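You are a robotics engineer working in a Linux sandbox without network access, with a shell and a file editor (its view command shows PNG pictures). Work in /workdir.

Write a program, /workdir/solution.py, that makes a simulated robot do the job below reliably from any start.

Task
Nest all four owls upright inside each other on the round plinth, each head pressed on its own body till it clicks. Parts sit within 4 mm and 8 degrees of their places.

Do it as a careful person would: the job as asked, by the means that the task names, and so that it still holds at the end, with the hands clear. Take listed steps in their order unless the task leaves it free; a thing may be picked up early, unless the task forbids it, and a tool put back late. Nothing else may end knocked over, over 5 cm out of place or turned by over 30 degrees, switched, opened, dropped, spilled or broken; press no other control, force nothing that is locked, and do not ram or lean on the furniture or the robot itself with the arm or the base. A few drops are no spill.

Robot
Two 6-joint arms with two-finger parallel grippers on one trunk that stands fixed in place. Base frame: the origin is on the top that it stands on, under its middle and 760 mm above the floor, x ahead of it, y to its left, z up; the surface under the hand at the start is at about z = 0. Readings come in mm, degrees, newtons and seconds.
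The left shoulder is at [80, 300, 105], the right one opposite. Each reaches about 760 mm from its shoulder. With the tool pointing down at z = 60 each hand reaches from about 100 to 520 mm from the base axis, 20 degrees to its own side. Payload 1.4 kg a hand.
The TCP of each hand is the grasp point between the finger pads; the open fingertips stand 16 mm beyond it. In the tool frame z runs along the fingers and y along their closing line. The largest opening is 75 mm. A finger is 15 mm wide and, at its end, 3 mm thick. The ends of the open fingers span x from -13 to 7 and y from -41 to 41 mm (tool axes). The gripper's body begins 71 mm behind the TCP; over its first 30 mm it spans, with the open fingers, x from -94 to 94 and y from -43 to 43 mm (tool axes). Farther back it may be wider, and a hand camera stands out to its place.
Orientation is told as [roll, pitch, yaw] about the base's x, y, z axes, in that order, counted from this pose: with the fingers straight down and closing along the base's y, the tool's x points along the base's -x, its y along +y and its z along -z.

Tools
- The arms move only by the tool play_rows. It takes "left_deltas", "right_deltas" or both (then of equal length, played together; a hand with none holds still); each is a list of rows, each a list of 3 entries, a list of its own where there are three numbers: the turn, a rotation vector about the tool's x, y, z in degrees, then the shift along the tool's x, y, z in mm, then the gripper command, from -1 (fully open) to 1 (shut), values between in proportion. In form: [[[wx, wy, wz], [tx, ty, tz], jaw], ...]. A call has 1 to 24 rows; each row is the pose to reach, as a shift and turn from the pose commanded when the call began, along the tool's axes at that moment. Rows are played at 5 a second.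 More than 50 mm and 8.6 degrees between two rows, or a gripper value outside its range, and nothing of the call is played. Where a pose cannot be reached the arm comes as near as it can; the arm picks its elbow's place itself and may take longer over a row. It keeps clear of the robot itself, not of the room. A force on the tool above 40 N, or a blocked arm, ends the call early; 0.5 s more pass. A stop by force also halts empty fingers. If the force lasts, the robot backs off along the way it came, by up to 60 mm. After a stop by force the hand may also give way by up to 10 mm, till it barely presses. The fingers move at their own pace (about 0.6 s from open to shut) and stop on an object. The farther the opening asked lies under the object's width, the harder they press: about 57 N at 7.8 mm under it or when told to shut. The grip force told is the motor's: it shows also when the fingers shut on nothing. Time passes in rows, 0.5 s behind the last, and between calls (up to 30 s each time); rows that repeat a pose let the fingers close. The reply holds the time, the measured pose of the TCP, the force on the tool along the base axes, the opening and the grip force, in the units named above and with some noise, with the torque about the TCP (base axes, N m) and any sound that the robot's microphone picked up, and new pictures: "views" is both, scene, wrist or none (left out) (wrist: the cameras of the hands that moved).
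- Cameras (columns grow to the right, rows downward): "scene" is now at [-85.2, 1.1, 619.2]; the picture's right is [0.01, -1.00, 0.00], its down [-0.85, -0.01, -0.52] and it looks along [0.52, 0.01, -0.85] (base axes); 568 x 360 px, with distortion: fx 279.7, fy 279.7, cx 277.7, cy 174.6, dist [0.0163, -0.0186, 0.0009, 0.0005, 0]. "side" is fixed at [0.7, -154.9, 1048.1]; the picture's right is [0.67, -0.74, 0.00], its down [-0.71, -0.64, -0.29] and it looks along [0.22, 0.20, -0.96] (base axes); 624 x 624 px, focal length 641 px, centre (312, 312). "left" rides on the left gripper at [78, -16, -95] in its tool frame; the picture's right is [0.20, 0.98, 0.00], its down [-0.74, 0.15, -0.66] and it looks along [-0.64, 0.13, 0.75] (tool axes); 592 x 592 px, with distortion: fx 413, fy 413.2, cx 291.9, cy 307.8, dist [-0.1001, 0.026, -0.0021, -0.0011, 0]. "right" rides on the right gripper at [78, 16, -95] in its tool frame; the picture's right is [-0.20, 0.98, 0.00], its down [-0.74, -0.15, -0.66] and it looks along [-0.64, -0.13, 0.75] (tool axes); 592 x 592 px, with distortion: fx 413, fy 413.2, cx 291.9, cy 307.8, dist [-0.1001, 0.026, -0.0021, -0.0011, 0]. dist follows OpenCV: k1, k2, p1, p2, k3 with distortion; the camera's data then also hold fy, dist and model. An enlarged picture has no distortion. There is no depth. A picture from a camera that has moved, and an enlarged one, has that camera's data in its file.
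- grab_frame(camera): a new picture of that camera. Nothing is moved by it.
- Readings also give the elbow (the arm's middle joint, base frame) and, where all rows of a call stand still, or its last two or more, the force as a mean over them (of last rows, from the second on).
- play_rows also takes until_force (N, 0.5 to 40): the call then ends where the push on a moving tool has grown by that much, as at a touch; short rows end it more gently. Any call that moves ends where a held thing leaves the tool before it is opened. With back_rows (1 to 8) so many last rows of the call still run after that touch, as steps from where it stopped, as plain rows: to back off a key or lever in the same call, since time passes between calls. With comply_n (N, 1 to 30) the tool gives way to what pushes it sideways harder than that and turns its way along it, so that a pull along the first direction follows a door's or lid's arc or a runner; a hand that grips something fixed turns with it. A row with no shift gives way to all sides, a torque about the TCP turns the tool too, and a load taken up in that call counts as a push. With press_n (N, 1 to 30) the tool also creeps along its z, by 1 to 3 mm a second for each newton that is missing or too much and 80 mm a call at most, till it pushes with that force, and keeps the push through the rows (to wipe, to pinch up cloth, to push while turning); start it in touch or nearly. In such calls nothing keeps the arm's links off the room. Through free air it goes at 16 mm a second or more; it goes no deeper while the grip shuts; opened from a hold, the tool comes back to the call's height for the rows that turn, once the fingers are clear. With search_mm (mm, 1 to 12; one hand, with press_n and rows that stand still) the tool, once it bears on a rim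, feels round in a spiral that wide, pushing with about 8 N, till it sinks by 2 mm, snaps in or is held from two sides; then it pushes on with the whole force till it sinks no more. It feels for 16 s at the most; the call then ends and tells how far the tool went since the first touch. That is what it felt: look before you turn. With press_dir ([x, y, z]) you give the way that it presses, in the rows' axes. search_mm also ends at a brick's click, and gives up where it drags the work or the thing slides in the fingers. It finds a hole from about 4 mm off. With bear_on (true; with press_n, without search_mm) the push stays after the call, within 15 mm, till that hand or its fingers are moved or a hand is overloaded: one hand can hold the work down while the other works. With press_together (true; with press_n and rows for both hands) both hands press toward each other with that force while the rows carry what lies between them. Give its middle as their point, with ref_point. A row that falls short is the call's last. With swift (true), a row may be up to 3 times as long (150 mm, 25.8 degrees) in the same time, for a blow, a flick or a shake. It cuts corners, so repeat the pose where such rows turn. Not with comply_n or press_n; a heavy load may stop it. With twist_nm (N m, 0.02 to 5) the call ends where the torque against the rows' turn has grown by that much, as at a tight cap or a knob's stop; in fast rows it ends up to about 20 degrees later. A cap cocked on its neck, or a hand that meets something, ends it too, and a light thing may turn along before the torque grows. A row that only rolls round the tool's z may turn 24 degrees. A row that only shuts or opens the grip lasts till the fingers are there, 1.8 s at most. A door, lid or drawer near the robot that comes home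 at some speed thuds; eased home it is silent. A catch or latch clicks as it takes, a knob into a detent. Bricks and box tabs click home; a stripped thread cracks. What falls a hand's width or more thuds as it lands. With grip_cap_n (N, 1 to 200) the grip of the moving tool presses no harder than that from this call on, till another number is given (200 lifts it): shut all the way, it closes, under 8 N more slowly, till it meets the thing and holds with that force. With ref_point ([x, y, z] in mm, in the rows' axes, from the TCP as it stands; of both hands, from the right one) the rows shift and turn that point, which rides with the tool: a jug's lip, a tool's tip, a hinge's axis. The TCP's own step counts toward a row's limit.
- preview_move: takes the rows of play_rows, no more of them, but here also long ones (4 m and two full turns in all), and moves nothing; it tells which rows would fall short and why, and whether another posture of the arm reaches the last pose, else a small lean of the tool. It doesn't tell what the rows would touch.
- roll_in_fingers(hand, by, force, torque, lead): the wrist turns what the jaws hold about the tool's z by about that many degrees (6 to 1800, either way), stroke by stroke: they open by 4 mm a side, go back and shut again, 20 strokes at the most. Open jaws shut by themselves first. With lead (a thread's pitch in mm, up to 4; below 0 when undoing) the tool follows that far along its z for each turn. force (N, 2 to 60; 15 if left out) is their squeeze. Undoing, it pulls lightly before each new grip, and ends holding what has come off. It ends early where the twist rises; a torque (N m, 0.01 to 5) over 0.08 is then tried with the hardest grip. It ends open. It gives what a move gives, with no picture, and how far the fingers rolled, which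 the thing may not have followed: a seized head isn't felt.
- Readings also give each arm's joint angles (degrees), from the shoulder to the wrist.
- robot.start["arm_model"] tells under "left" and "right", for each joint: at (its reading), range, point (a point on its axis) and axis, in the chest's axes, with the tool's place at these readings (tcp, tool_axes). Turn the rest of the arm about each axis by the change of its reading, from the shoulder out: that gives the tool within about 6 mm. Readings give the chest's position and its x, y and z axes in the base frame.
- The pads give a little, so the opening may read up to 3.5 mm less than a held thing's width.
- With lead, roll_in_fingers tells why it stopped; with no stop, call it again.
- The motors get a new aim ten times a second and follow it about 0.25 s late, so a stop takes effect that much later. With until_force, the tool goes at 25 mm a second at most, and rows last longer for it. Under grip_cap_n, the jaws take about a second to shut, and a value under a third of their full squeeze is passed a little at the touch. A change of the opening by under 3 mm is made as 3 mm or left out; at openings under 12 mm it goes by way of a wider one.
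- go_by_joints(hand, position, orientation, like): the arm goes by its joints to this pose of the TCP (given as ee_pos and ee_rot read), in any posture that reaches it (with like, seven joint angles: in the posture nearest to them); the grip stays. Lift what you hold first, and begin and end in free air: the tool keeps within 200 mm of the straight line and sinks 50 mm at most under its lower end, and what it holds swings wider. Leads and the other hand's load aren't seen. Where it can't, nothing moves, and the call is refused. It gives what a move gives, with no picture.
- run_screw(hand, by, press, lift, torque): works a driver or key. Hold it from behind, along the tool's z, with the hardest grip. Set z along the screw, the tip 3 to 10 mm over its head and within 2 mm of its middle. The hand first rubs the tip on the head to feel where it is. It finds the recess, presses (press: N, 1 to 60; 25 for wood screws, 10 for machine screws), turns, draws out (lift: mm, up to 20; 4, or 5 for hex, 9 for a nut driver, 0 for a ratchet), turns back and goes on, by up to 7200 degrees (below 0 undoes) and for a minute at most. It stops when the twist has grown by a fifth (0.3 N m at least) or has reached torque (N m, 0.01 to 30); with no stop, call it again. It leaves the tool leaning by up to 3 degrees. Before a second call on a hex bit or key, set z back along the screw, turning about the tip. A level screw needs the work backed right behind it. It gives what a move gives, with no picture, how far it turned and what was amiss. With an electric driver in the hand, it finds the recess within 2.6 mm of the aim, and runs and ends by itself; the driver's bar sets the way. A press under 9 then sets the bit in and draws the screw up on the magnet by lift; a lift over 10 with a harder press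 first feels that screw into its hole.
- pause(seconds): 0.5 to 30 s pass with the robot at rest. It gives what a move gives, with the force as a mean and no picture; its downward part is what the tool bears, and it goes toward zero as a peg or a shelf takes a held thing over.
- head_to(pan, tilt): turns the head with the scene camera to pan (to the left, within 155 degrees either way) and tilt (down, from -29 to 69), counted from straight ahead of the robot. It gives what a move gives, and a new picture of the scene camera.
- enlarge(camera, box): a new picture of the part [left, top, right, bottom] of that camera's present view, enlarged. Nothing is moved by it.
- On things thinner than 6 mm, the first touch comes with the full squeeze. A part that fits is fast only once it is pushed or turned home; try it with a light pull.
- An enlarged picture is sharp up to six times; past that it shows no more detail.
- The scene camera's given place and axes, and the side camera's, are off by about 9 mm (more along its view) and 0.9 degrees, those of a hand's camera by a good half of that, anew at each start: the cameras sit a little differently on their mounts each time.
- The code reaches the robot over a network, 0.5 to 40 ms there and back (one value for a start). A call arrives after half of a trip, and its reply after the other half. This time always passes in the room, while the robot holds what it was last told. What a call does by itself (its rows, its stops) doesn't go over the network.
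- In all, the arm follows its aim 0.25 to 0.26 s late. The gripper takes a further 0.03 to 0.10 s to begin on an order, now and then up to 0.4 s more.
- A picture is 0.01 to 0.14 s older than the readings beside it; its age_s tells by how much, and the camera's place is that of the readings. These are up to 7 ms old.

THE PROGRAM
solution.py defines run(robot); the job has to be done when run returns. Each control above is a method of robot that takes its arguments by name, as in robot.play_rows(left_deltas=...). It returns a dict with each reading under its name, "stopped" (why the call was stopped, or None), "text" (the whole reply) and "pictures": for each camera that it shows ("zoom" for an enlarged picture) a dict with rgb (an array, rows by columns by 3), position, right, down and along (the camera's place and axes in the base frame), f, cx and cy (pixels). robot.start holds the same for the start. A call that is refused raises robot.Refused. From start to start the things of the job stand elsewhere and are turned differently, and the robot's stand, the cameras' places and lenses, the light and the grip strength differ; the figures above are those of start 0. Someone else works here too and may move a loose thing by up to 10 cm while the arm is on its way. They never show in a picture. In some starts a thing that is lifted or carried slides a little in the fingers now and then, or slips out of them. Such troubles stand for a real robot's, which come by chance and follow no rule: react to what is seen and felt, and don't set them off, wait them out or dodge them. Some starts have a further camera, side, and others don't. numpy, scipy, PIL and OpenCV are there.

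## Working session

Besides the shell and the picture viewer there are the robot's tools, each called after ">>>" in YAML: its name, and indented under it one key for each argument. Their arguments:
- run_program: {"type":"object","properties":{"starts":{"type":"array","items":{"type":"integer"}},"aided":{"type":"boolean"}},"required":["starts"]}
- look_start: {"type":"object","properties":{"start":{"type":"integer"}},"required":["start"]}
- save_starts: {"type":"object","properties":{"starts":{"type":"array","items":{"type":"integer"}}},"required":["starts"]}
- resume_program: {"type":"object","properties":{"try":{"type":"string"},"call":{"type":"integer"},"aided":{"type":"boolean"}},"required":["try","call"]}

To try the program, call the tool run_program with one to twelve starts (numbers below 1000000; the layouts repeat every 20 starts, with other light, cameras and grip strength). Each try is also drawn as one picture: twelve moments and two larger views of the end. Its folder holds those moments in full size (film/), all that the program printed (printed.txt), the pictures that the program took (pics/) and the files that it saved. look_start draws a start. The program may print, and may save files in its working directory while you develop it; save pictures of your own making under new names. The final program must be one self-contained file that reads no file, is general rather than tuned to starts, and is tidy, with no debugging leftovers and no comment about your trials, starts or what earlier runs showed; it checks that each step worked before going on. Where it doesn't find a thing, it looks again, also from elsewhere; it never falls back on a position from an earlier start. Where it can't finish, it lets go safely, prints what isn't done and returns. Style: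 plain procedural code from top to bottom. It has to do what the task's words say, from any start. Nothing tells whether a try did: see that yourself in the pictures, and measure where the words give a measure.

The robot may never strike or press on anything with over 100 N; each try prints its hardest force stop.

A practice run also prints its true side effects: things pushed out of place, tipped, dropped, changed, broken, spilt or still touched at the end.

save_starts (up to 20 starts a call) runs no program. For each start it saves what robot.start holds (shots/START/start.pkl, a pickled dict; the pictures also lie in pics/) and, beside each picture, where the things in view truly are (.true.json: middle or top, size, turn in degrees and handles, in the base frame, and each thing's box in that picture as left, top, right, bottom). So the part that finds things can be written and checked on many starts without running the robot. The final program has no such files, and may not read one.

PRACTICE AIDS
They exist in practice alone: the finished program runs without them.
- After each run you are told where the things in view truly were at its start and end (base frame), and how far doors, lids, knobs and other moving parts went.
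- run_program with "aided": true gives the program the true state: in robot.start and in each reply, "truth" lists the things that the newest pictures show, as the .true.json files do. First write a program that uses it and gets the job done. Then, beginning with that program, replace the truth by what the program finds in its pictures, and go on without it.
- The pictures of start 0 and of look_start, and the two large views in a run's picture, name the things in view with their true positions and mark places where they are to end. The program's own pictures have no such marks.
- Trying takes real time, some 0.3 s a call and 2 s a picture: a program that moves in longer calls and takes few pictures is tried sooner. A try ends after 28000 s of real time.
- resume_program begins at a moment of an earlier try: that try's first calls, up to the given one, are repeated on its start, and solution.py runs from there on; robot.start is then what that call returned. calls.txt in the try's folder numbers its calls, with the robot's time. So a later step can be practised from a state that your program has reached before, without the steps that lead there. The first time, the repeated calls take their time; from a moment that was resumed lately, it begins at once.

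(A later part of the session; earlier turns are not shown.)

```bash
cd /workdir/dev && ls -la && cat build.sh && wc -l p*.py && cat p1*.py
```

```text
total 304
drwxr-xr-x 2 agent agent  4096 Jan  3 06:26 .
drwxr-xr-x 7 agent agent  4096 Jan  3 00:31 ..
-rw-r--r-- 1 agent agent  5289 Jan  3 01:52 a1.py
-rw-r--r-- 1 agent agent   965 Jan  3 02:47 b1.py
-rw-r--r-- 1 agent agent  2513 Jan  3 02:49 b2.py
-rw-r--r-- 1 agent agent  1359 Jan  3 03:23 b3.py
-rw-r--r-- 1 agent agent  2484 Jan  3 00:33 base0.py
-rwxr-xr-x 1 agent agent   310 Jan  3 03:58 build.sh
-rw-r--r-- 1 agent agent  1006 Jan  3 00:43 colstat.py
-rw-r--r-- 1 agent agent   531 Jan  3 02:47 data.py
-rw-r--r-- 1 agent agent   940 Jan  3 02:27 dry.py
-rw-r--r-- 1 agent agent  1306 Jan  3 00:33 e1.py
-rw-r--r-- 1 agent agent  1356 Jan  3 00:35 e2.py
-rw-r--r-- 1 agent agent  1956 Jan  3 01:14 e3.py
-rw-r--r-- 1 agent agent  2254 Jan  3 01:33 e4.py
-rw-r--r-- 1 agent agent  6287 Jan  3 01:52 e5.py
-rw-r--r-- 1 agent agent  4187 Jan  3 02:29 e6.py
-rw-r--r-- 1 agent agent  1588 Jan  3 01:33 ik0.py
-rw-r--r-- 1 agent agent  1265 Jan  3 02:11 j1.py
-rw-r--r-- 1 agent agent   911 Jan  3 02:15 j2.py
-rw-r--r-- 1 agent agent   939 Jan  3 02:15 j3.py
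-rw-r--r-- 1 agent agent   963 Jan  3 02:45 j4.py
-rw-r--r-- 1 agent agent   966 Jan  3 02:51 j5.py
-rw-r--r-- 1 agent agent  1109 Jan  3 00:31 kin.py
-rw-r--r-- 1 agent agent   248 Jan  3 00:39 ld.py
-rw-r--r-- 1 agent agent  2437 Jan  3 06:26 lib.py
-rw-r--r-- 1 agent agent   228 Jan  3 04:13 mo.py
-rw-r--r-- 1 agent agent   663 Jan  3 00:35 mont.py
-rw-r--r-- 1 agent agent 21802 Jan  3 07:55 p1_see.py
-rw-r--r-- 1 agent agent  8951 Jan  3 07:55 p2_arm.py
-rw-r--r-- 1 agent agent 10736 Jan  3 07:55 p3_look.py
-rw-r--r-- 1 agent agent 15237 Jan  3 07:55 p4_plan.py
-rw-r--r-- 1 agent agent 25502 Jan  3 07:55 p5_job.py
-rw-r--r-- 1 agent agent  3536 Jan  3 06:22 p9_debug.py
-rw-r--r-- 1 agent agent   962 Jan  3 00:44 scat.py
-rw-r--r-- 1 agent agent   946 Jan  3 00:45 t1.py
-rw-r--r-- 1 agent agent   753 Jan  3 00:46 t2.py
-rw-r--r-- 1 agent agent   321 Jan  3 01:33 t3.py
-rw-r--r-- 1 agent agent   464 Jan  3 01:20 t4.py
-rw-r--r-- 1 agent agent   737 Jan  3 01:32 t5.py
-rw-r--r-- 1 agent agent  3906 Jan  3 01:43 t6.py
-rw-r--r-- 1 agent agent  1082 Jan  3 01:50 t7.py
-rw-r--r-- 1 agent agent 10134 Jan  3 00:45 v0.py
-rw-r--r-- 1 agent agent 14740 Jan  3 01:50 v1.py
-rw-r--r-- 1 agent agent 15396 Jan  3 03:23 v2.py
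-rw-r--r-- 1 agent agent  1096 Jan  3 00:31 ws.py
-rw-r--r-- 1 agent agent  1290 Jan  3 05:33 x_body.py
#!/bin/bash
cd /workdir/dev
if [ "$1" = final ]; then cat p1_see.py p2_arm.py p3_look.py p4_plan.py p5_job.py | grep -v '#D$' > ../solution.py
else cat p1_see.py p2_arm.py p3_look.py p4_plan.py p5_job.py p9_debug.py $1 > ../solution.py; fi
python -c "import ast;ast.parse(open('/workdir/solution.py').read())"
  462 p1_see.py
  204 p2_arm.py
  210 p3_look.py
  287 p4_plan.py
  512 p5_job.py
   55 p9_debug.py
 1730 total
"""Nest the four owls on the plinth: bodies from the outside in, the baby, then heads from the inside out.

Lengths are in mm and angles in degrees. A part is a solid of revolution; where it lies is
told by its centre and its axis, which points from its foot to its top.
"""
from types import SimpleNamespace

import cv2
import numpy as np
from scipy.ndimage import maximum_filter1d, uniform_filter1d
from scipy.spatial.transform import Rotation

UP = np.array([0.0, 0.0, 1.0])
ROUND = np.linspace(0, 2 * np.pi, 96, endpoint=False)


class Trouble(Exception):
    """A step did not work out."""


class NestLost(Trouble):
    """The plinth and what stands on it don't show where they were."""


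# ---------------------------------------------------------------- geometry

def dot(a, b):
    return np.sum(a * b, -1)


def length(vector):
    return np.linalg.norm(vector, axis=-1)


def unit(vector):
    return np.asarray(vector, float) / np.maximum(length(vector), 1e-12)[..., None]


def turn(vector):
    """Rotation matrix of a rotation vector in radians."""
    return Rotation.from_rotvec(vector).as_matrix()


def turn_of(matrix):
    return Rotation.from_matrix(matrix).as_rotvec()


def angle(a, b):
    return np.degrees(np.arctan2(np.linalg.norm(np.cross(a, b)), np.dot(a, b)))


def swing(a, b):
    """The shortest rotation from direction a to direction b."""
    return turn(unit(np.cross(a, b)) * np.radians(angle(a, b)))


def square_to(vector, axis):
    return vector - dot(vector, axis)[..., None] * axis


def across(axis):
    first = unit(np.cross(axis, [1.0, 0, 0] if abs(axis[0]) < 0.8 else [0, 1.0, 0]))
    return first, np.cross(axis, first)


def spokes_of(axis):
    first, second = across(axis)
    return np.outer(np.cos(ROUND), first) + np.outer(np.sin(ROUND), second)


def axes_near(axis, spread):
    """Directions about 15 degrees apart, up to spread degrees from axis."""
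    first, second = across(axis)
    found = [axis]
    for tilt in np.radians(np.arange(15, spread + 1, 15)):
        for way in np.linspace(0, 2 * np.pi, max(1, round(24 * np.sin(tilt))), endpoint=False):
            found.append(axis * np.cos(tilt) + (first * np.cos(way) + second * np.sin(way)) * np.sin(tilt))
    return found


# ---------------------------------------------------------------- the parts

HIDDEN, PAINTED, MOUTH, CREASE = range(4)

# Weights of the two colour ratios, and the range over which a pixel comes to count as that paint.
PAINT = {'red': (1.0, -0.3, 0.17, 0.36), 'blue': (-0.6, -0.8, 0.28, 0.45), 'green': (-1.0, 0.55, 0.1, 0.28),
         'yellow': (-0.5, 1.0, 0.13, 0.33), 'brown': (1.0, -0.62, 0.04, 0.1)}


def make_part(name, colour, radius, height, seat, grip=None, steepest=None):
    """seat: height of its foot over the table once nested. grip: where it is pinched, from its foot.
    steepest: how far the tool may lean when it nests the part, for the hand's camera still to see the nest.

    The profile lists (radius, height) of the painted outside. A ring is a further edge: its kind,
    radius and height, and how its outside and its top must face a camera for it to show.
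    """
    foot = [(0.73 * radius, 0), (0.92 * radius, 6), (radius, 14)]
    dome = [(radius * np.cos(a), height - 0.9 * radius * (1 - np.sin(a)))
            for a in np.radians([0, 12, 24, 36, 48, 60, 72, 82, 89])]
    kind, rim, rings = name.split()[-1], None, [(CREASE, 0.73 * radius, 0, (0.1, 1), -0.2)]
    if kind == 'body':
        profile, rim = foot + [(radius, height - 4)], 3
        rings += [(PAINTED, radius, height - 4, (0.08, 1), 0.02), (MOUTH, radius - 4.15, height, (0.1, 1), 0.15),
                  (CREASE, radius - 4.1, height, (-1, -0.3), 0.15)]
    elif kind == 'head':
        profile, rim = [(radius, 0)] + dome, 0
        rings = [(PAINTED, radius, 0, (0.08, 1), -0.02), (MOUTH, radius - 2, 0, (-1, 1), -0.15)]
    elif kind == 'plinth':
        profile = [(radius, 0), (radius, 6.3), (radius - 0.6, 8), (33, height)]
        rings = [(CREASE, 33, height, (-1, 1), 0.1), (CREASE, 27.1, height, (-1, 1), 0.1),
                 (CREASE, 22.8, 13, (-1, -0.2), 0.1), (CREASE, 35, 13, (0, 1), 0.1)]
    else:
        profile = foot + dome
    return SimpleNamespace(name=name, kind=kind, colour=colour, radius=radius, height=height, seat=seat,
                           grip=grip, steepest=steepest, profile=np.array(profile, float), rim=rim, rings=rings)


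PLINTH = make_part('plinth', 'brown', 48, 18, 0)
ORDER = [make_part('large body', 'red', 29, 48, 13, 34, 44),
         make_part('medium body', 'blue', 23.5, 40, 17, 29, 44),
         make_part('small body', 'green', 18, 32, 21, 22, 52),
         make_part('baby', 'yellow', 12.5, 44, 25, 27, 57),
         make_part('small head', 'green', 18, 34, 49, 15, 34),
         make_part('medium head', 'blue', 23.5, 44, 53, 18, 34),
         make_part('large head', 'red', 29, 54, 57, 21, 26)]
LARGE_BODY, LARGE_HEAD = ORDER[0], ORDER[-1]
LARGE_OWL = make_part('large owl', 'red', 29, 98, 13)


def posed(part, centre, axis, match=0.0):
    return SimpleNamespace(part=part, centre=np.array(centre, float), axis=unit(axis), match=match)


def point_of(thing, level):
    """The point on the thing's axis that lies level mm over its foot."""
    return thing.centre + thing.axis * (level - thing.part.height / 2)


def moved(thing, position, axes):
    """A thing given in the tool's axes, in the base frame."""
    return posed(thing.part, position + axes @ thing.centre, axes @ thing.axis, thing.match)


def relative(thing, position, axes):
    return posed(thing.part, axes.T @ (thing.centre - position), axes.T @ thing.axis, thing.match)


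def nested(part, base):
    """Where a part belongs, given where the plinth or a nested part is."""
    return posed(part, point_of(base, part.seat + part.height / 2 - base.part.seat), base.axis, base.match)


def surface_of(thing):
    profile = thing.part.profile
    rings = profile[:, 0, None, None] * spokes_of(thing.axis) + profile[:, 1, None, None] * thing.axis
    return point_of(thing, 0) + rings.reshape(-1, 3)


# ---------------------------------------------------------------- pictures

def chroma(rgb, table):
    """Log brightness and two log colour ratios, counted from the colour of the table."""
    red, green, blue = np.moveaxis(np.log(rgb + 6), -1, 0)
    return np.stack([green, red - green - table[0], green - blue - table[1]], -1).astype(np.float32)


def table_colour(picture):
    light, first, second = np.moveaxis(chroma(cv2.blur(picture['rgb'].astype(np.float32), (3, 3)), (0, 0)), 2, 0)
    wood = (first > 0.02) & (first < 0.3) & (second > 0.16) & (second < 0.45) & (light > 4.3)
    return (np.median(first[wood]), np.median(second[wood])) if wood.sum() > 2000 else (0.17, 0.28)


def make_view(picture, table):
    """A picture without distortion, with its camera.

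    'free' marks the pixels that nothing is known to hide; what lies in 'bodies' shows through their mouths only.
    """
    rgb = np.ascontiguousarray(picture['rgb'])
    focal = np.array([picture['f'], picture.get('fy', picture['f'])], float)
    middle = np.array([picture['cx'], picture['cy']], float) - 0.5
    if picture.get('dist') is not None:
        matrix = np.array([[focal[0], 0, middle[0]], [0, focal[1], middle[1]], [0, 0, 1]])
        rgb = cv2.undistort(rgb, matrix, np.array(picture['dist'], float))
    rgb = cv2.GaussianBlur(rgb.astype(np.float32), (0, 0), 0.8)
    left, _, right = np.linalg.svd(np.array([picture['right'], picture['down'], picture['along']], float))
    return SimpleNamespace(rgb=rgb, image=chroma(rgb, table), table=table, focal=focal, middle=middle,
                           position=np.array(picture['position'], float), axes=left @ right,
                           free=np.ones(rgb.shape[:2], np.uint8), bodies=[])


def paint_share(image, colour):
    first, second, low, high = PAINT[colour]
    share = np.clip((first * image[..., 1] + second * image[..., 2] - low) / (high - low), 0, 1)
    if colour == 'yellow':
        share *= np.clip((image[..., 1] + 0.2) / 0.1, 0, 1)
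    if colour == 'brown':
        share *= np.clip((0.36 - image[..., 1] + 0.3 * image[..., 2]) / 0.1, 0, 1)
    return share


def project(view, points):
    local = (points - view.position) @ view.axes.T
    return local[..., :2] / np.maximum(local[..., 2:], 1.0) * view.focal + view.middle


def ray(view, pixel):
    return unit(np.append((pixel - view.middle) / view.focal, 1.0) @ view.axes)


def scale_at(view, point):
    """Pixels per mm."""
    return view.focal[0] / max((point - view.position) @ view.axes[2], 30)


def sample(image, pixels):
    pixels = pixels.astype(np.float32)
    return cv2.remap(image, pixels[..., 0], pixels[..., 1], cv2.INTER_LINEAR, borderMode=cv2.BORDER_REPLICATE)


def in_sight(view, pixels):
    height, width = view.free.shape
    inside = (pixels > 4).all(-1) & (pixels < [width - 5, height - 5]).all(-1)
    index = np.where(inside[..., None], pixels, 0).astype(int)
    return inside & (view.free[index[..., 1], index[..., 0]] > 0)


def unhidden(view, points):
    shows = in_sight(view, project(view, points))
    for body in view.bodies:
        rim, sight = point_of(body, body.part.height), view.position - points
        depth = (rim - points) @ body.axis
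        crossing = points + sight * (depth / np.maximum(sight @ body.axis, 1e-6))[:, None]
        shows &= (depth < 0) | (np.linalg.norm(crossing - rim, axis=1) < body.part.radius - 5.3)
    return shows


def polygon(view, points):
    return cv2.convexHull(project(view, points).astype(np.float32))[:, 0]


def behind(view, *solids):
    """The view with what these convex solids hide taken out."""
    free = view.free.copy()
    for points in solids:
        corners = np.round(polygon(view, points)).astype(np.int32)
        cv2.fillConvexPoly(free, corners, 0)
        cv2.polylines(free, [corners], True, 0, 5)
    return SimpleNamespace(**{**vars(view), 'free': free})


# ---------------------------------------------------------------- fitting a shape to a picture

def outline(view, solid, count):
    """Evenly spaced points on a solid's outline, their outward normals, and the corners they lie between."""
    flat = project(view, solid)
    order = cv2.convexHull(flat.astype(np.float32), returnPoints=False)[:, 0]
    order = np.append(order, order[0])
    steps = np.diff(flat[order], axis=0)
    lengths = np.linalg.norm(steps, axis=1) + 1e-9
    run = np.append(0, np.cumsum(lengths))
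    at = (np.arange(count) + 0.5) / count * run[-1]
    k = np.searchsorted(run, at) - 1
    share = ((at - run[k]) / lengths[k])[:, None]
    normals = np.stack([steps[k, 1], -steps[k, 0]], 1) / lengths[k, None]
    normals *= np.sign(np.sum(normals * (flat[order[k]] - flat[order].mean(0)), 1))[:, None]
    points = solid[order[k]] * (1 - share) + solid[order[k + 1]] * share
    return points, normals, np.stack([order[k], order[k + 1]], 1)


def ring_normals(view, ring):
    flat = project(view, ring)
    along = np.roll(flat, -1, 0) - np.roll(flat, 1, 0)
    normals = np.stack([along[:, 1], -along[:, 0]], 1) / (np.linalg.norm(along, axis=1)[:, None] + 1e-9)
    return normals * np.sign(np.sum(normals * (flat - flat.mean(0)), 1))[:, None]


def mouth_shows(view, thing):
    if thing.part.rim is None:
        return False
    rim = point_of(thing, thing.part.profile[thing.part.rim, 1])
    return (view.position - rim) @ (rim - thing.centre) > 0


def edges_of(view, thing):
    """Points on the edges that should show, their normals in the picture, and their kinds."""
    points, normals, corners = outline(view, surface_of(thing), 120)
    kinds = np.full(len(points), PAINTED)
    if mouth_shows(view, thing):
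        kinds[(corners // len(ROUND) == thing.part.rim).all(1)] = HIDDEN
    found = [(points, normals, kinds)]
    spokes = spokes_of(thing.axis)
    for kind, radius, level, (least, most), upward in thing.part.rings:
        ring = point_of(thing, level) + radius * spokes
        sight = view.position - ring
        sight /= np.linalg.norm(sight, axis=1)[:, None]
        facing = np.sum(sight * spokes, 1)
        shows = (facing > least) & (facing < most) & (sight @ thing.axis * np.sign(upward) > abs(upward))
        found.append((ring, ring_normals(view, ring) * (-1 if kind == PAINTED else 1), np.where(shows, kind, HIDDEN)))
    points, normals, kinds = (np.concatenate(column) for column in zip(*found))
    return points[kinds != HIDDEN], normals[kinds != HIDDEN], kinds[kinds != HIDDEN]


def seek_edges(view, colour, points, normals, kinds, reach, scale):
    """How many mm along each normal the picture's edge lies, within reach, and how clear it is."""
    pixels = project(view, points)
    pace = max(1.0, reach * scale / 16)
    narrow, deep = int(np.clip(round(scale / pace), 2, 8)), max(round(4 * scale / pace), 4)
    half = int(np.ceil(reach * scale / pace)) + 1
    steps = np.arange(-half - deep, half + narrow + 6) * pace
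    grid = pixels[:, None] + steps[None, :, None] * normals[:, None]
    sideways = np.stack([-normals[:, 1], normals[:, 0]], 1)[:, None]
    colours = sum(sample(view.rgb, grid + shift * sideways) for shift in (-3, -1.5, 0, 1.5, 3)) / 5
    lines = chroma(colours, view.table)
    slope = np.gradient(lines, axis=1)
    slope -= uniform_filter1d(slope, 11, axis=1)
    sharp = np.sqrt(slope ** 2 @ [1, 3, 3])
    paint = paint_share(lines, colour)
    inside = np.roll(maximum_filter1d(paint, deep, axis=1), deep // 2 + 1, 1)
    outside = np.roll(uniform_filter1d(paint, narrow, axis=1), -narrow // 2 - 2, 1)
    score = np.select([kinds[:, None] == PAINTED, kinds[:, None] == MOUTH],
                      [np.sqrt(sharp) * (0.25 + 0.75 * inside) * (1 - 0.9 * outside),
                       np.sqrt(np.maximum(slope[..., 0] * (1 - outside), 0))], np.sqrt(sharp))
    steep = np.linalg.norm(np.gradient(colours, axis=1), axis=2)
    score *= (steep >= np.roll(steep, 1, 1)) & (steep >= np.roll(steep, -1, 1)) & (np.abs(steps) <= half * pace)
    best = np.maximum(np.argmax(score / (1 + 0.5 * (steps / (reach * scale)) ** 2), 1), 1)
    rows = np.arange(len(best))
    before, peak, after = (steep[rows, best + k] for k in (-1, 0, 1))
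    between = np.clip(0.5 * (before - after) / np.minimum(before - 2 * peak + after, -1e-9), -0.5, 0.5)
    clear = np.clip((score[rows, best] - 0.06) / 0.08, 0, 1) * unhidden(view, points)
    return (steps[best] + pace * between) / scale, clear


def edge_gradient(view, points, normals, scale):
    """How far each edge moves along its normal when its point moves in space."""
    local = (points - view.position) @ view.axes.T
    flat = normals * view.focal
    gradient = np.column_stack([flat, -np.sum(flat * local[:, :2], 1) / local[:, 2]])
    return gradient / local[:, 2:] @ view.axes / scale


def robust_step(gradients, misses, weights, widths, damping):
    step = np.zeros(gradients.shape[1])
    for width in widths:
        weighted = gradients.T * (weights / (1 + ((misses - gradients @ step) / width) ** 2) ** 2)
        step = np.linalg.solve(weighted @ gradients + damping * np.eye(len(step)), weighted @ misses)
    return step


def fit(view, thing, reaches=(5, 5, 3, 3, 2, 2, 1.2, 1.2, 1, 1), freedom=5):
    """Move the thing till its edges lie on the picture's. 'match' is the share of them that do.

    With a freedom of 2 it only slides sideways, with 3 also along its axis, with 5 it tilts too.
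    """
    for reach in reaches:
        scale = scale_at(view, thing.centre)
        if not 40 < (thing.centre - view.position) @ view.axes[2] < 2000:
            return posed(thing.part, thing.centre, thing.axis)
        points, normals, kinds = edges_of(view, thing)
        misses, clear = seek_edges(view, thing.part.colour, points, normals, kinds, reach, scale)
        shifts = edge_gradient(view, points, normals, scale)
        slides = np.array([*across(thing.axis), thing.axis])
        tilts = slides[:2] / 25
        gradients = np.column_stack([shifts @ slides.T, np.cross(points - thing.centre, shifts) @ tilts.T])
        gradients[:, freedom:] = 0
        widths = np.maximum(reach / np.array([2, 4, 8, 8]), 0.4 / scale)
        step = robust_step(gradients, misses, clear, widths, 0.003 * reach ** 2)
        agree = clear * (np.abs(misses - gradients @ step) < max(0.3, 0.9 / scale))
        match = agree.sum() / max(unhidden(view, points).sum(), (0.4 if freedom == 5 else 0.2) * len(points))
        thing = posed(thing.part, thing.centre + step[:3] @ slides, turn(step[3:] @ tilts) @ thing.axis, match)
    return thing


def guesses(view, thing, slack, spread):
    """Rough poses near the thing's, by how well its painted area covers the picture's paint; best first."""
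    part, scale, pixel = thing.part, scale_at(view, thing.centre), project(view, thing.centre)
    size = int(part.height / 2 + 0.75 * part.radius + 12)
    steps = np.arange(-size - slack, size + slack + 1)
    grid = pixel + np.stack(np.meshgrid(steps, steps), -1) * scale
    free = in_sight(view, grid).astype(np.float32)
    paint = sample(cv2.GaussianBlur(paint_share(view.image, part.colour), (0, 0), 0.4 * scale), grid)
    if part.kind != 'body':
        faces = np.zeros_like(paint)
        for contour in cv2.findContours(np.uint8(paint > 0.5), cv2.RETR_EXTERNAL, cv2.CHAIN_APPROX_SIMPLE)[0]:
            cv2.fillConvexPoly(faces, cv2.convexHull(contour), 0.7)
        paint = np.maximum(paint, faces)
    paint *= free
    found = []
    for axis in axes_near(thing.axis, spread):
        trial = posed(part, thing.centre, axis)
        surface, area = surface_of(trial), np.zeros((2 * size + 1, 2 * size + 1), np.float32)
        cv2.fillConvexPoly(area, np.int32((polygon(view, surface) - pixel) / scale + size + 0.5), 1)
        around = cv2.dilate(area, np.ones((11, 11)))
        if mouth_shows(view, trial):
            rim = surface.reshape(-1, len(ROUND), 3)[part.rim]
            cv2.fillConvexPoly(area, np.int32((polygon(view, rim) - pixel) / scale + size + 0.5), 0)
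        expected = np.maximum(cv2.matchTemplate(free, area, cv2.TM_CCORR), 0.6 * area.sum())
        stray = cv2.matchTemplate(paint, around - area, cv2.TM_CCORR)
        _, cover, _, at = cv2.minMaxLoc(cv2.matchTemplate(paint, area, cv2.TM_CCORR) / (expected + stray + 100))
        sight = ray(view, pixel + (np.array(at) - slack) * scale)
        centre = view.position + sight * view.focal[0] / scale / (sight @ view.axes[2])
        found.append(posed(part, centre, swing(thing.centre - view.position, sight) @ axis, cover))
    return sorted(found, key=lambda guess: -guess.match)


def locate(view, thing, slack, spread=0):
    """The best fit within slack mm and spread degrees of where the thing is thought to be."""
    starts = []
    for guess in guesses(view, thing, slack, spread):
        if len(starts) < (3 if spread < 60 else 8) and all(angle(guess.axis, other.axis) > 20 for other in starts):
            starts.append(guess)
            if guess.match < 0.25:
                break
    rough = sorted((fit(view, guess, (8, 5, 5, 3, 2)) for guess in starts), key=lambda seen: -seen.match)
    return max((fit(view, seen) for seen in rough[:3]), key=lambda seen: seen.match)


def search(view, thing, slack, spread=0):
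    """Like locate, but also nearer to the camera and farther off, till the fit is good."""
    best = posed(thing.part, thing.centre, thing.axis)
    for depth in (0, -12, 12, -24, 24, -36, 36):
        if abs(depth) <= slack and best.match < 0.7:
            guess = posed(thing.part, thing.centre + depth * unit(thing.centre - view.position), thing.axis)
            best = max(best, locate(view, guess, slack, spread), key=lambda seen: seen.match)
    return best


def finger_corners(opening, side):
    """The last 28 mm of a finger in the tool's axes; the first four corners are its tip."""
    corners = []
    for z, back, gap, thick_front, thick_back in ((16, -4.95, -0.09, 2.66, 2.66), (-12, -29.3, 0.62, 6.96, 6.0)):
        for x, thick in ((7, thick_front), (back, thick_back)):
            corners += [[x, side * (opening / 2 + gap), z], [x, side * (opening / 2 + gap + thick), z]]
    return np.array(corners, float)


def camera_shift(view, position, axes, opening):
    """How far a hand's camera truly sits from its given place, in the tool's axes, by where the fingers show."""
    contrast = view.image[..., 0] + 2 * view.image[..., 2]
    scale = scale_at(view, position)
    shift = None
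    for _ in range(5):
        fingers = [position + finger_corners(opening, side) @ axes.T - (0 if shift is None else shift)
                   for side in (-1, 1)]
        points, normals, corners = (np.concatenate(column) for column in zip(*(outline(view, f, 70) for f in fingers)))
        points, normals = points[(corners < 4).any(1)], normals[(corners < 4).any(1)]
        if shift is None:
            steps = np.arange(-22.5, 23, 1.5)
            shifts = np.stack(np.meshgrid(steps, steps, steps), -1).reshape(-1, 3)
            pixels = project(view, points[None] - shifts[:, None])
            rise = sample(contrast, pixels + normals * scale) - sample(contrast, pixels - normals * scale)
            shift = shifts[np.argmax(np.clip(rise, -0.5, 0.5).mean(1))]
            continue
        steps = np.arange(-1.5 * scale, 1.5 * scale, 0.5)
        lines = sample(contrast, project(view, points)[:, None] + steps[None, :, None] * normals[:, None])
        rise = np.maximum(np.gradient(lines, axis=1), 0) ** 4 + 1e-12
        misses = (rise * steps).sum(1) / rise.sum(1) / scale
        gradients = edge_gradient(view, points, normals, scale)
        step = robust_step(gradients, misses, 1.0, (1, 0.5, 0.3, 0.3), 1e-3)
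        shift = shift - step
    return axes.T @ shift, np.mean(np.abs(misses - gradients @ step) < 0.3)
```

```bash
cd /workdir/dev && cat p2*.py
```

```text
# ---------------------------------------------------------------- the arms

SIDE = {'left': 1.0, 'right': -1.0}
POINTING_DOWN = np.diag([-1.0, 1.0, -1.0])
ARM_BASE = np.array([60.0, -300.0, 105.0])
UPPER_ARM, FOREARM, FOREARM_BEND = 264.0, 252.2, np.radians(13.76)
LOWEST = np.array([-120, -88, 2, -88, 2, -118])
HIGHEST = np.array([150, 118, 175, 88, 178, 118])
STICKS = np.array([0.2, 0.55, 0.45, 0.28, 0.22, 0.28])      # degrees of lead at which a joint begins to move
STIFFNESS = np.array([80, 80, 80, 10, 10, 10]) * 1000.0     # N mm per radian


def mirror_of(hand):
    """The left arm is the mirror image of the right one."""
    return np.array([1.0, -SIDE[hand], 1.0])


def heading_of(radians):
    return np.stack([np.cos(radians), np.sin(radians), 0 * radians], -1)


def joint_angles(hand, position, axes):
    """The six joint angles for a pose of the tool, or for many; NaN where the arm is too short."""
    x, z = axes[..., 0] * mirror_of(hand), axes[..., 2] * mirror_of(hand)
    wrist = position * mirror_of(hand) - 44.0 * x - 166.3 * z - ARM_BASE
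    q1 = np.arctan2(wrist[..., 1], wrist[..., 0])
    out, normal = heading_of(q1), heading_of(q1 + np.pi / 2)
    link = unit(square_to(z, normal))
    far, high = dot(wrist - 74.0 * link, out) - 20.0, dot(wrist - 74.0 * link, UP)
    cosine = (far ** 2 + high ** 2 - UPPER_ARM ** 2 - FOREARM ** 2) / (2 * UPPER_ARM * FOREARM)
    bend = np.arccos(np.where(np.abs(cosine) <= 1, cosine, np.nan))
    q2 = np.arctan2(far, high) - np.arctan2(FOREARM * np.sin(bend), UPPER_ARM + FOREARM * np.cos(bend))
    q3 = bend + FOREARM_BEND
    q4 = np.pi - np.arctan2(dot(link, out), -link[..., 2]) - q2 - q3
    q5 = np.pi / 2 - np.arcsin(np.clip(dot(z, normal), -1, 1))
    back = np.cross(normal, link)
    return np.degrees(np.stack([q1, q2, q3, q4, q5, np.arctan2(dot(x, np.cross(z, back)), dot(x, back))], -1))


def tool_pose(hand, angles):
    q1, q2, q3, q4, q5, q6 = np.radians(angles)
    link = turn([0, 0, q1]) @ turn([0, q2 + q3 + q4 - np.pi, 0])
    axes = link @ turn([np.pi / 2 - q5, 0, 0]) @ turn([0, 0, -q6]) @ POINTING_DOWN
    fore = q2 + q3 - FOREARM_BEND
    wrist = turn([0, 0, q1]) @ [20 + UPPER_ARM * np.sin(q2) + FOREARM * np.sin(fore), 0,
                                UPPER_ARM * np.cos(q2) + FOREARM * np.cos(fore)]
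    position = ARM_BASE + wrist - 74.0 * link[:, 2] + axes @ [44.0, 0, 166.3]
    return position * mirror_of(hand), axes * np.outer(mirror_of(hand), mirror_of(hand))


def leeway(angles):
    """Degrees left to the nearest joint limit."""
    return np.nan_to_num(np.minimum(angles - LOWEST, HIGHEST - angles).min(-1), nan=-999)


def reach_for(hand, position, axes):
    angles = joint_angles(hand, position, axes)
    if leeway(angles) < 0:
        raise Trouble('a pose is out of reach')
    return angles


def jacobian(hand, angles, point):
    """How a point that rides with the tool moves, in mm for a degree of each joint."""
    def place(at):
        position, axes = tool_pose(hand, at)
        return position + axes @ point
    return np.array([place(angles + step) - place(angles - step) for step in np.eye(6) * 0.5]).T


def pose(cell, hand):
    axes = Rotation.from_euler('xyz', cell.read[hand + '_ee_rot'], degrees=True).as_matrix() @ POINTING_DOWN
    return np.array(cell.read[hand + '_ee_pos'], float), axes


def joints(cell, hand):
    """The joint angles as read, refined by the tool's pose, which is told more finely."""
    told = np.delete(np.array(cell.read[hand + '_joint angles'], float), 2)
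    fine = joint_angles(hand, *pose(cell, hand))
    return fine if np.abs(fine - told).max() < 1 else told


def opening(cell, hand):
    return cell.read[hand + '_opening']


def blocked(cell, hand):
    return length(cell.read[hand + '_wrist_force']) > 11


def rows_for(cell, hand, path):
    position, axes = tool_pose(hand, cell.aim[hand])
    jaw = float(np.clip(1 - cell.width[hand] / 37.5, -1, 1))
    return [[np.degrees(turn_of(axes.T @ turned)).tolist(), (axes.T @ (place - position)).tolist(), jaw]
            for place, turned in (tool_pose(hand, angles) for angles in path)]


def play(cell, hand, path, **options):
    """Play joint angles as rows. cell.aim keeps the angles last commanded."""
    for first in range(0, len(path), 24):
        piece = path[first:first + 24]
        cell.read = cell.robot.play_rows(**{hand + '_deltas': rows_for(cell, hand, piece)}, **options)
        cell.aim[hand] = piece[-1]
        cell.clicked |= any(sound in str(cell.read.get('heard')) for sound in ('snap', 'click'))
        if cell.read['stopped'] or 'out of reach' in cell.read['text']:
            cell.aim[hand] = joints(cell, hand)
            raise Trouble('the %s arm stopped: %s' % (hand, cell.read['stopped'] or 'out of reach'))


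def can_pass(cell, hand, path):
    """Whether the arm can pass through these angles without meeting the robot."""
    some = path[::-1][::len(path) // 24 + 1][::-1]
    reply = cell.robot.preview_move(**{hand + '_deltas': rows_for(cell, hand, some)})
    trace('preview', reply['text'][:110]) if 'every row is in reach' not in reply['text'].lower() else None  #D
    return 'every row is in reach' in reply['text'].lower()


def row_count(start, end, pace):
    turned = np.degrees(np.linalg.norm(turn_of(start[1].T @ end[1])))
    return int(max(1, np.ceil(np.linalg.norm(end[0] - start[0]) / pace), np.ceil(turned / 8)))


def joint_path(hand, first, last, pace=40):
    count = row_count(tool_pose(hand, first), tool_pose(hand, last), pace)
    while True:
        path = [first + (last - first) * k / count for k in range(count + 1)]
        poses = [tool_pose(hand, angles) for angles in path]
        if all(row_count(a, b, pace) == 1 for a, b in zip(poses, poses[1:])):
            return path[1:]
        count += 1


def go_joints(cell, hand, angles, pace=40):
    play(cell, hand, joint_path(hand, cell.aim[hand], angles, pace))


def go_straight(cell, hand, position, axes, pace=20):
    start = tool_pose(hand, cell.aim[hand])
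    count, spin = row_count(start, (position, axes), pace), turn_of(start[1].T @ axes)
    play(cell, hand, [reach_for(hand, start[0] + (position - start[0]) * k / count, start[1] @ turn(spin * k / count))
                      for k in range(1, count + 1)])


def set_fingers(cell, hand, width, **options):
    cell.width[hand] = width
    play(cell, hand, [cell.aim[hand]], **options)


def ease(cell, hand):
    """Stop pushing: aim at where the arm is."""
    now = joints(cell, hand)
    go_joints(cell, hand, now + np.clip(cell.aim[hand] - now, -STICKS, STICKS) / 2)


def settle(cell, hand, position, axes, within):
    """Go to a pose, then lead each joint by what its friction holds back."""
    go_straight(cell, hand, position, axes)
    goal = cell.aim[hand]
    for _ in range(3):
        miss = goal - joints(cell, hand)
        if length(position - pose(cell, hand)[0]) < within or np.abs(miss).max() > 4 or blocked(cell, hand):
            break
        go_joints(cell, hand, np.clip(cell.aim[hand] + miss, goal - 1.5, goal + 1.5))


def steer(cell, hand, point, target, within, tries=10):
    """Bring a point of the tool onto a target with the shoulder and two wrist joints; the others stay stuck."""
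    used = [1, 3, 4]
    lead, before = np.array([0.55, 0.33, 0.28]), None
    for _ in range(tries):
        position, axes = pose(cell, hand)
        miss, now = target - position - axes @ point, joints(cell, hand)
        levers = jacobian(hand, now, point)[:, used]
        if np.linalg.norm(miss[:2]) < within and abs(miss[2]) < 1.8:
            break
        if abs(miss[2]) < 1.8:
            wanted = np.append(0, np.linalg.solve(levers[:2, 1:], miss[:2]))
        else:
            wanted = np.linalg.solve(levers, miss)
        way = np.sign(wanted) * (np.abs(wanted) * np.linalg.norm(levers, axis=0) > 0.7 * within)
        if not way.any() or np.abs(wanted).max() > 15:
            break
        if before is not None:
            stuck = (way != 0) & (way == before[0]) & (np.abs(wanted) > 0.6 * np.abs(before[1]))
            lead = np.where(stuck, np.minimum(lead + 0.12, 1.2), np.where(way * before[0] < 0, 0.8 * lead, lead))
        aim = now + 0.4 * np.clip(cell.aim[hand] - now, -0.7, 0.7)
        aim[used] = np.where(way != 0, now[used] + wanted + way * lead, aim[used])
        go_joints(cell, hand, aim, pace=8)
        before = way, wanted
        if blocked(cell, hand):
            trace('BLOCKED', cell.read[hand + '_wrist_force'])  #D
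            ease(cell, hand)
            break
    position, axes = pose(cell, hand)
    return target - position - axes @ point


def lower_by_shoulder(cell, hand, point, depth):
    """Lower a point of the tool by one joint alone, so that the friction of the others cannot throw it aside."""
    now = joints(cell, hand)
    now[1] += depth / -jacobian(hand, now, point)[2, 1] + np.sign(depth) * STICKS[1]
    go_joints(cell, hand, now, pace=6)
```

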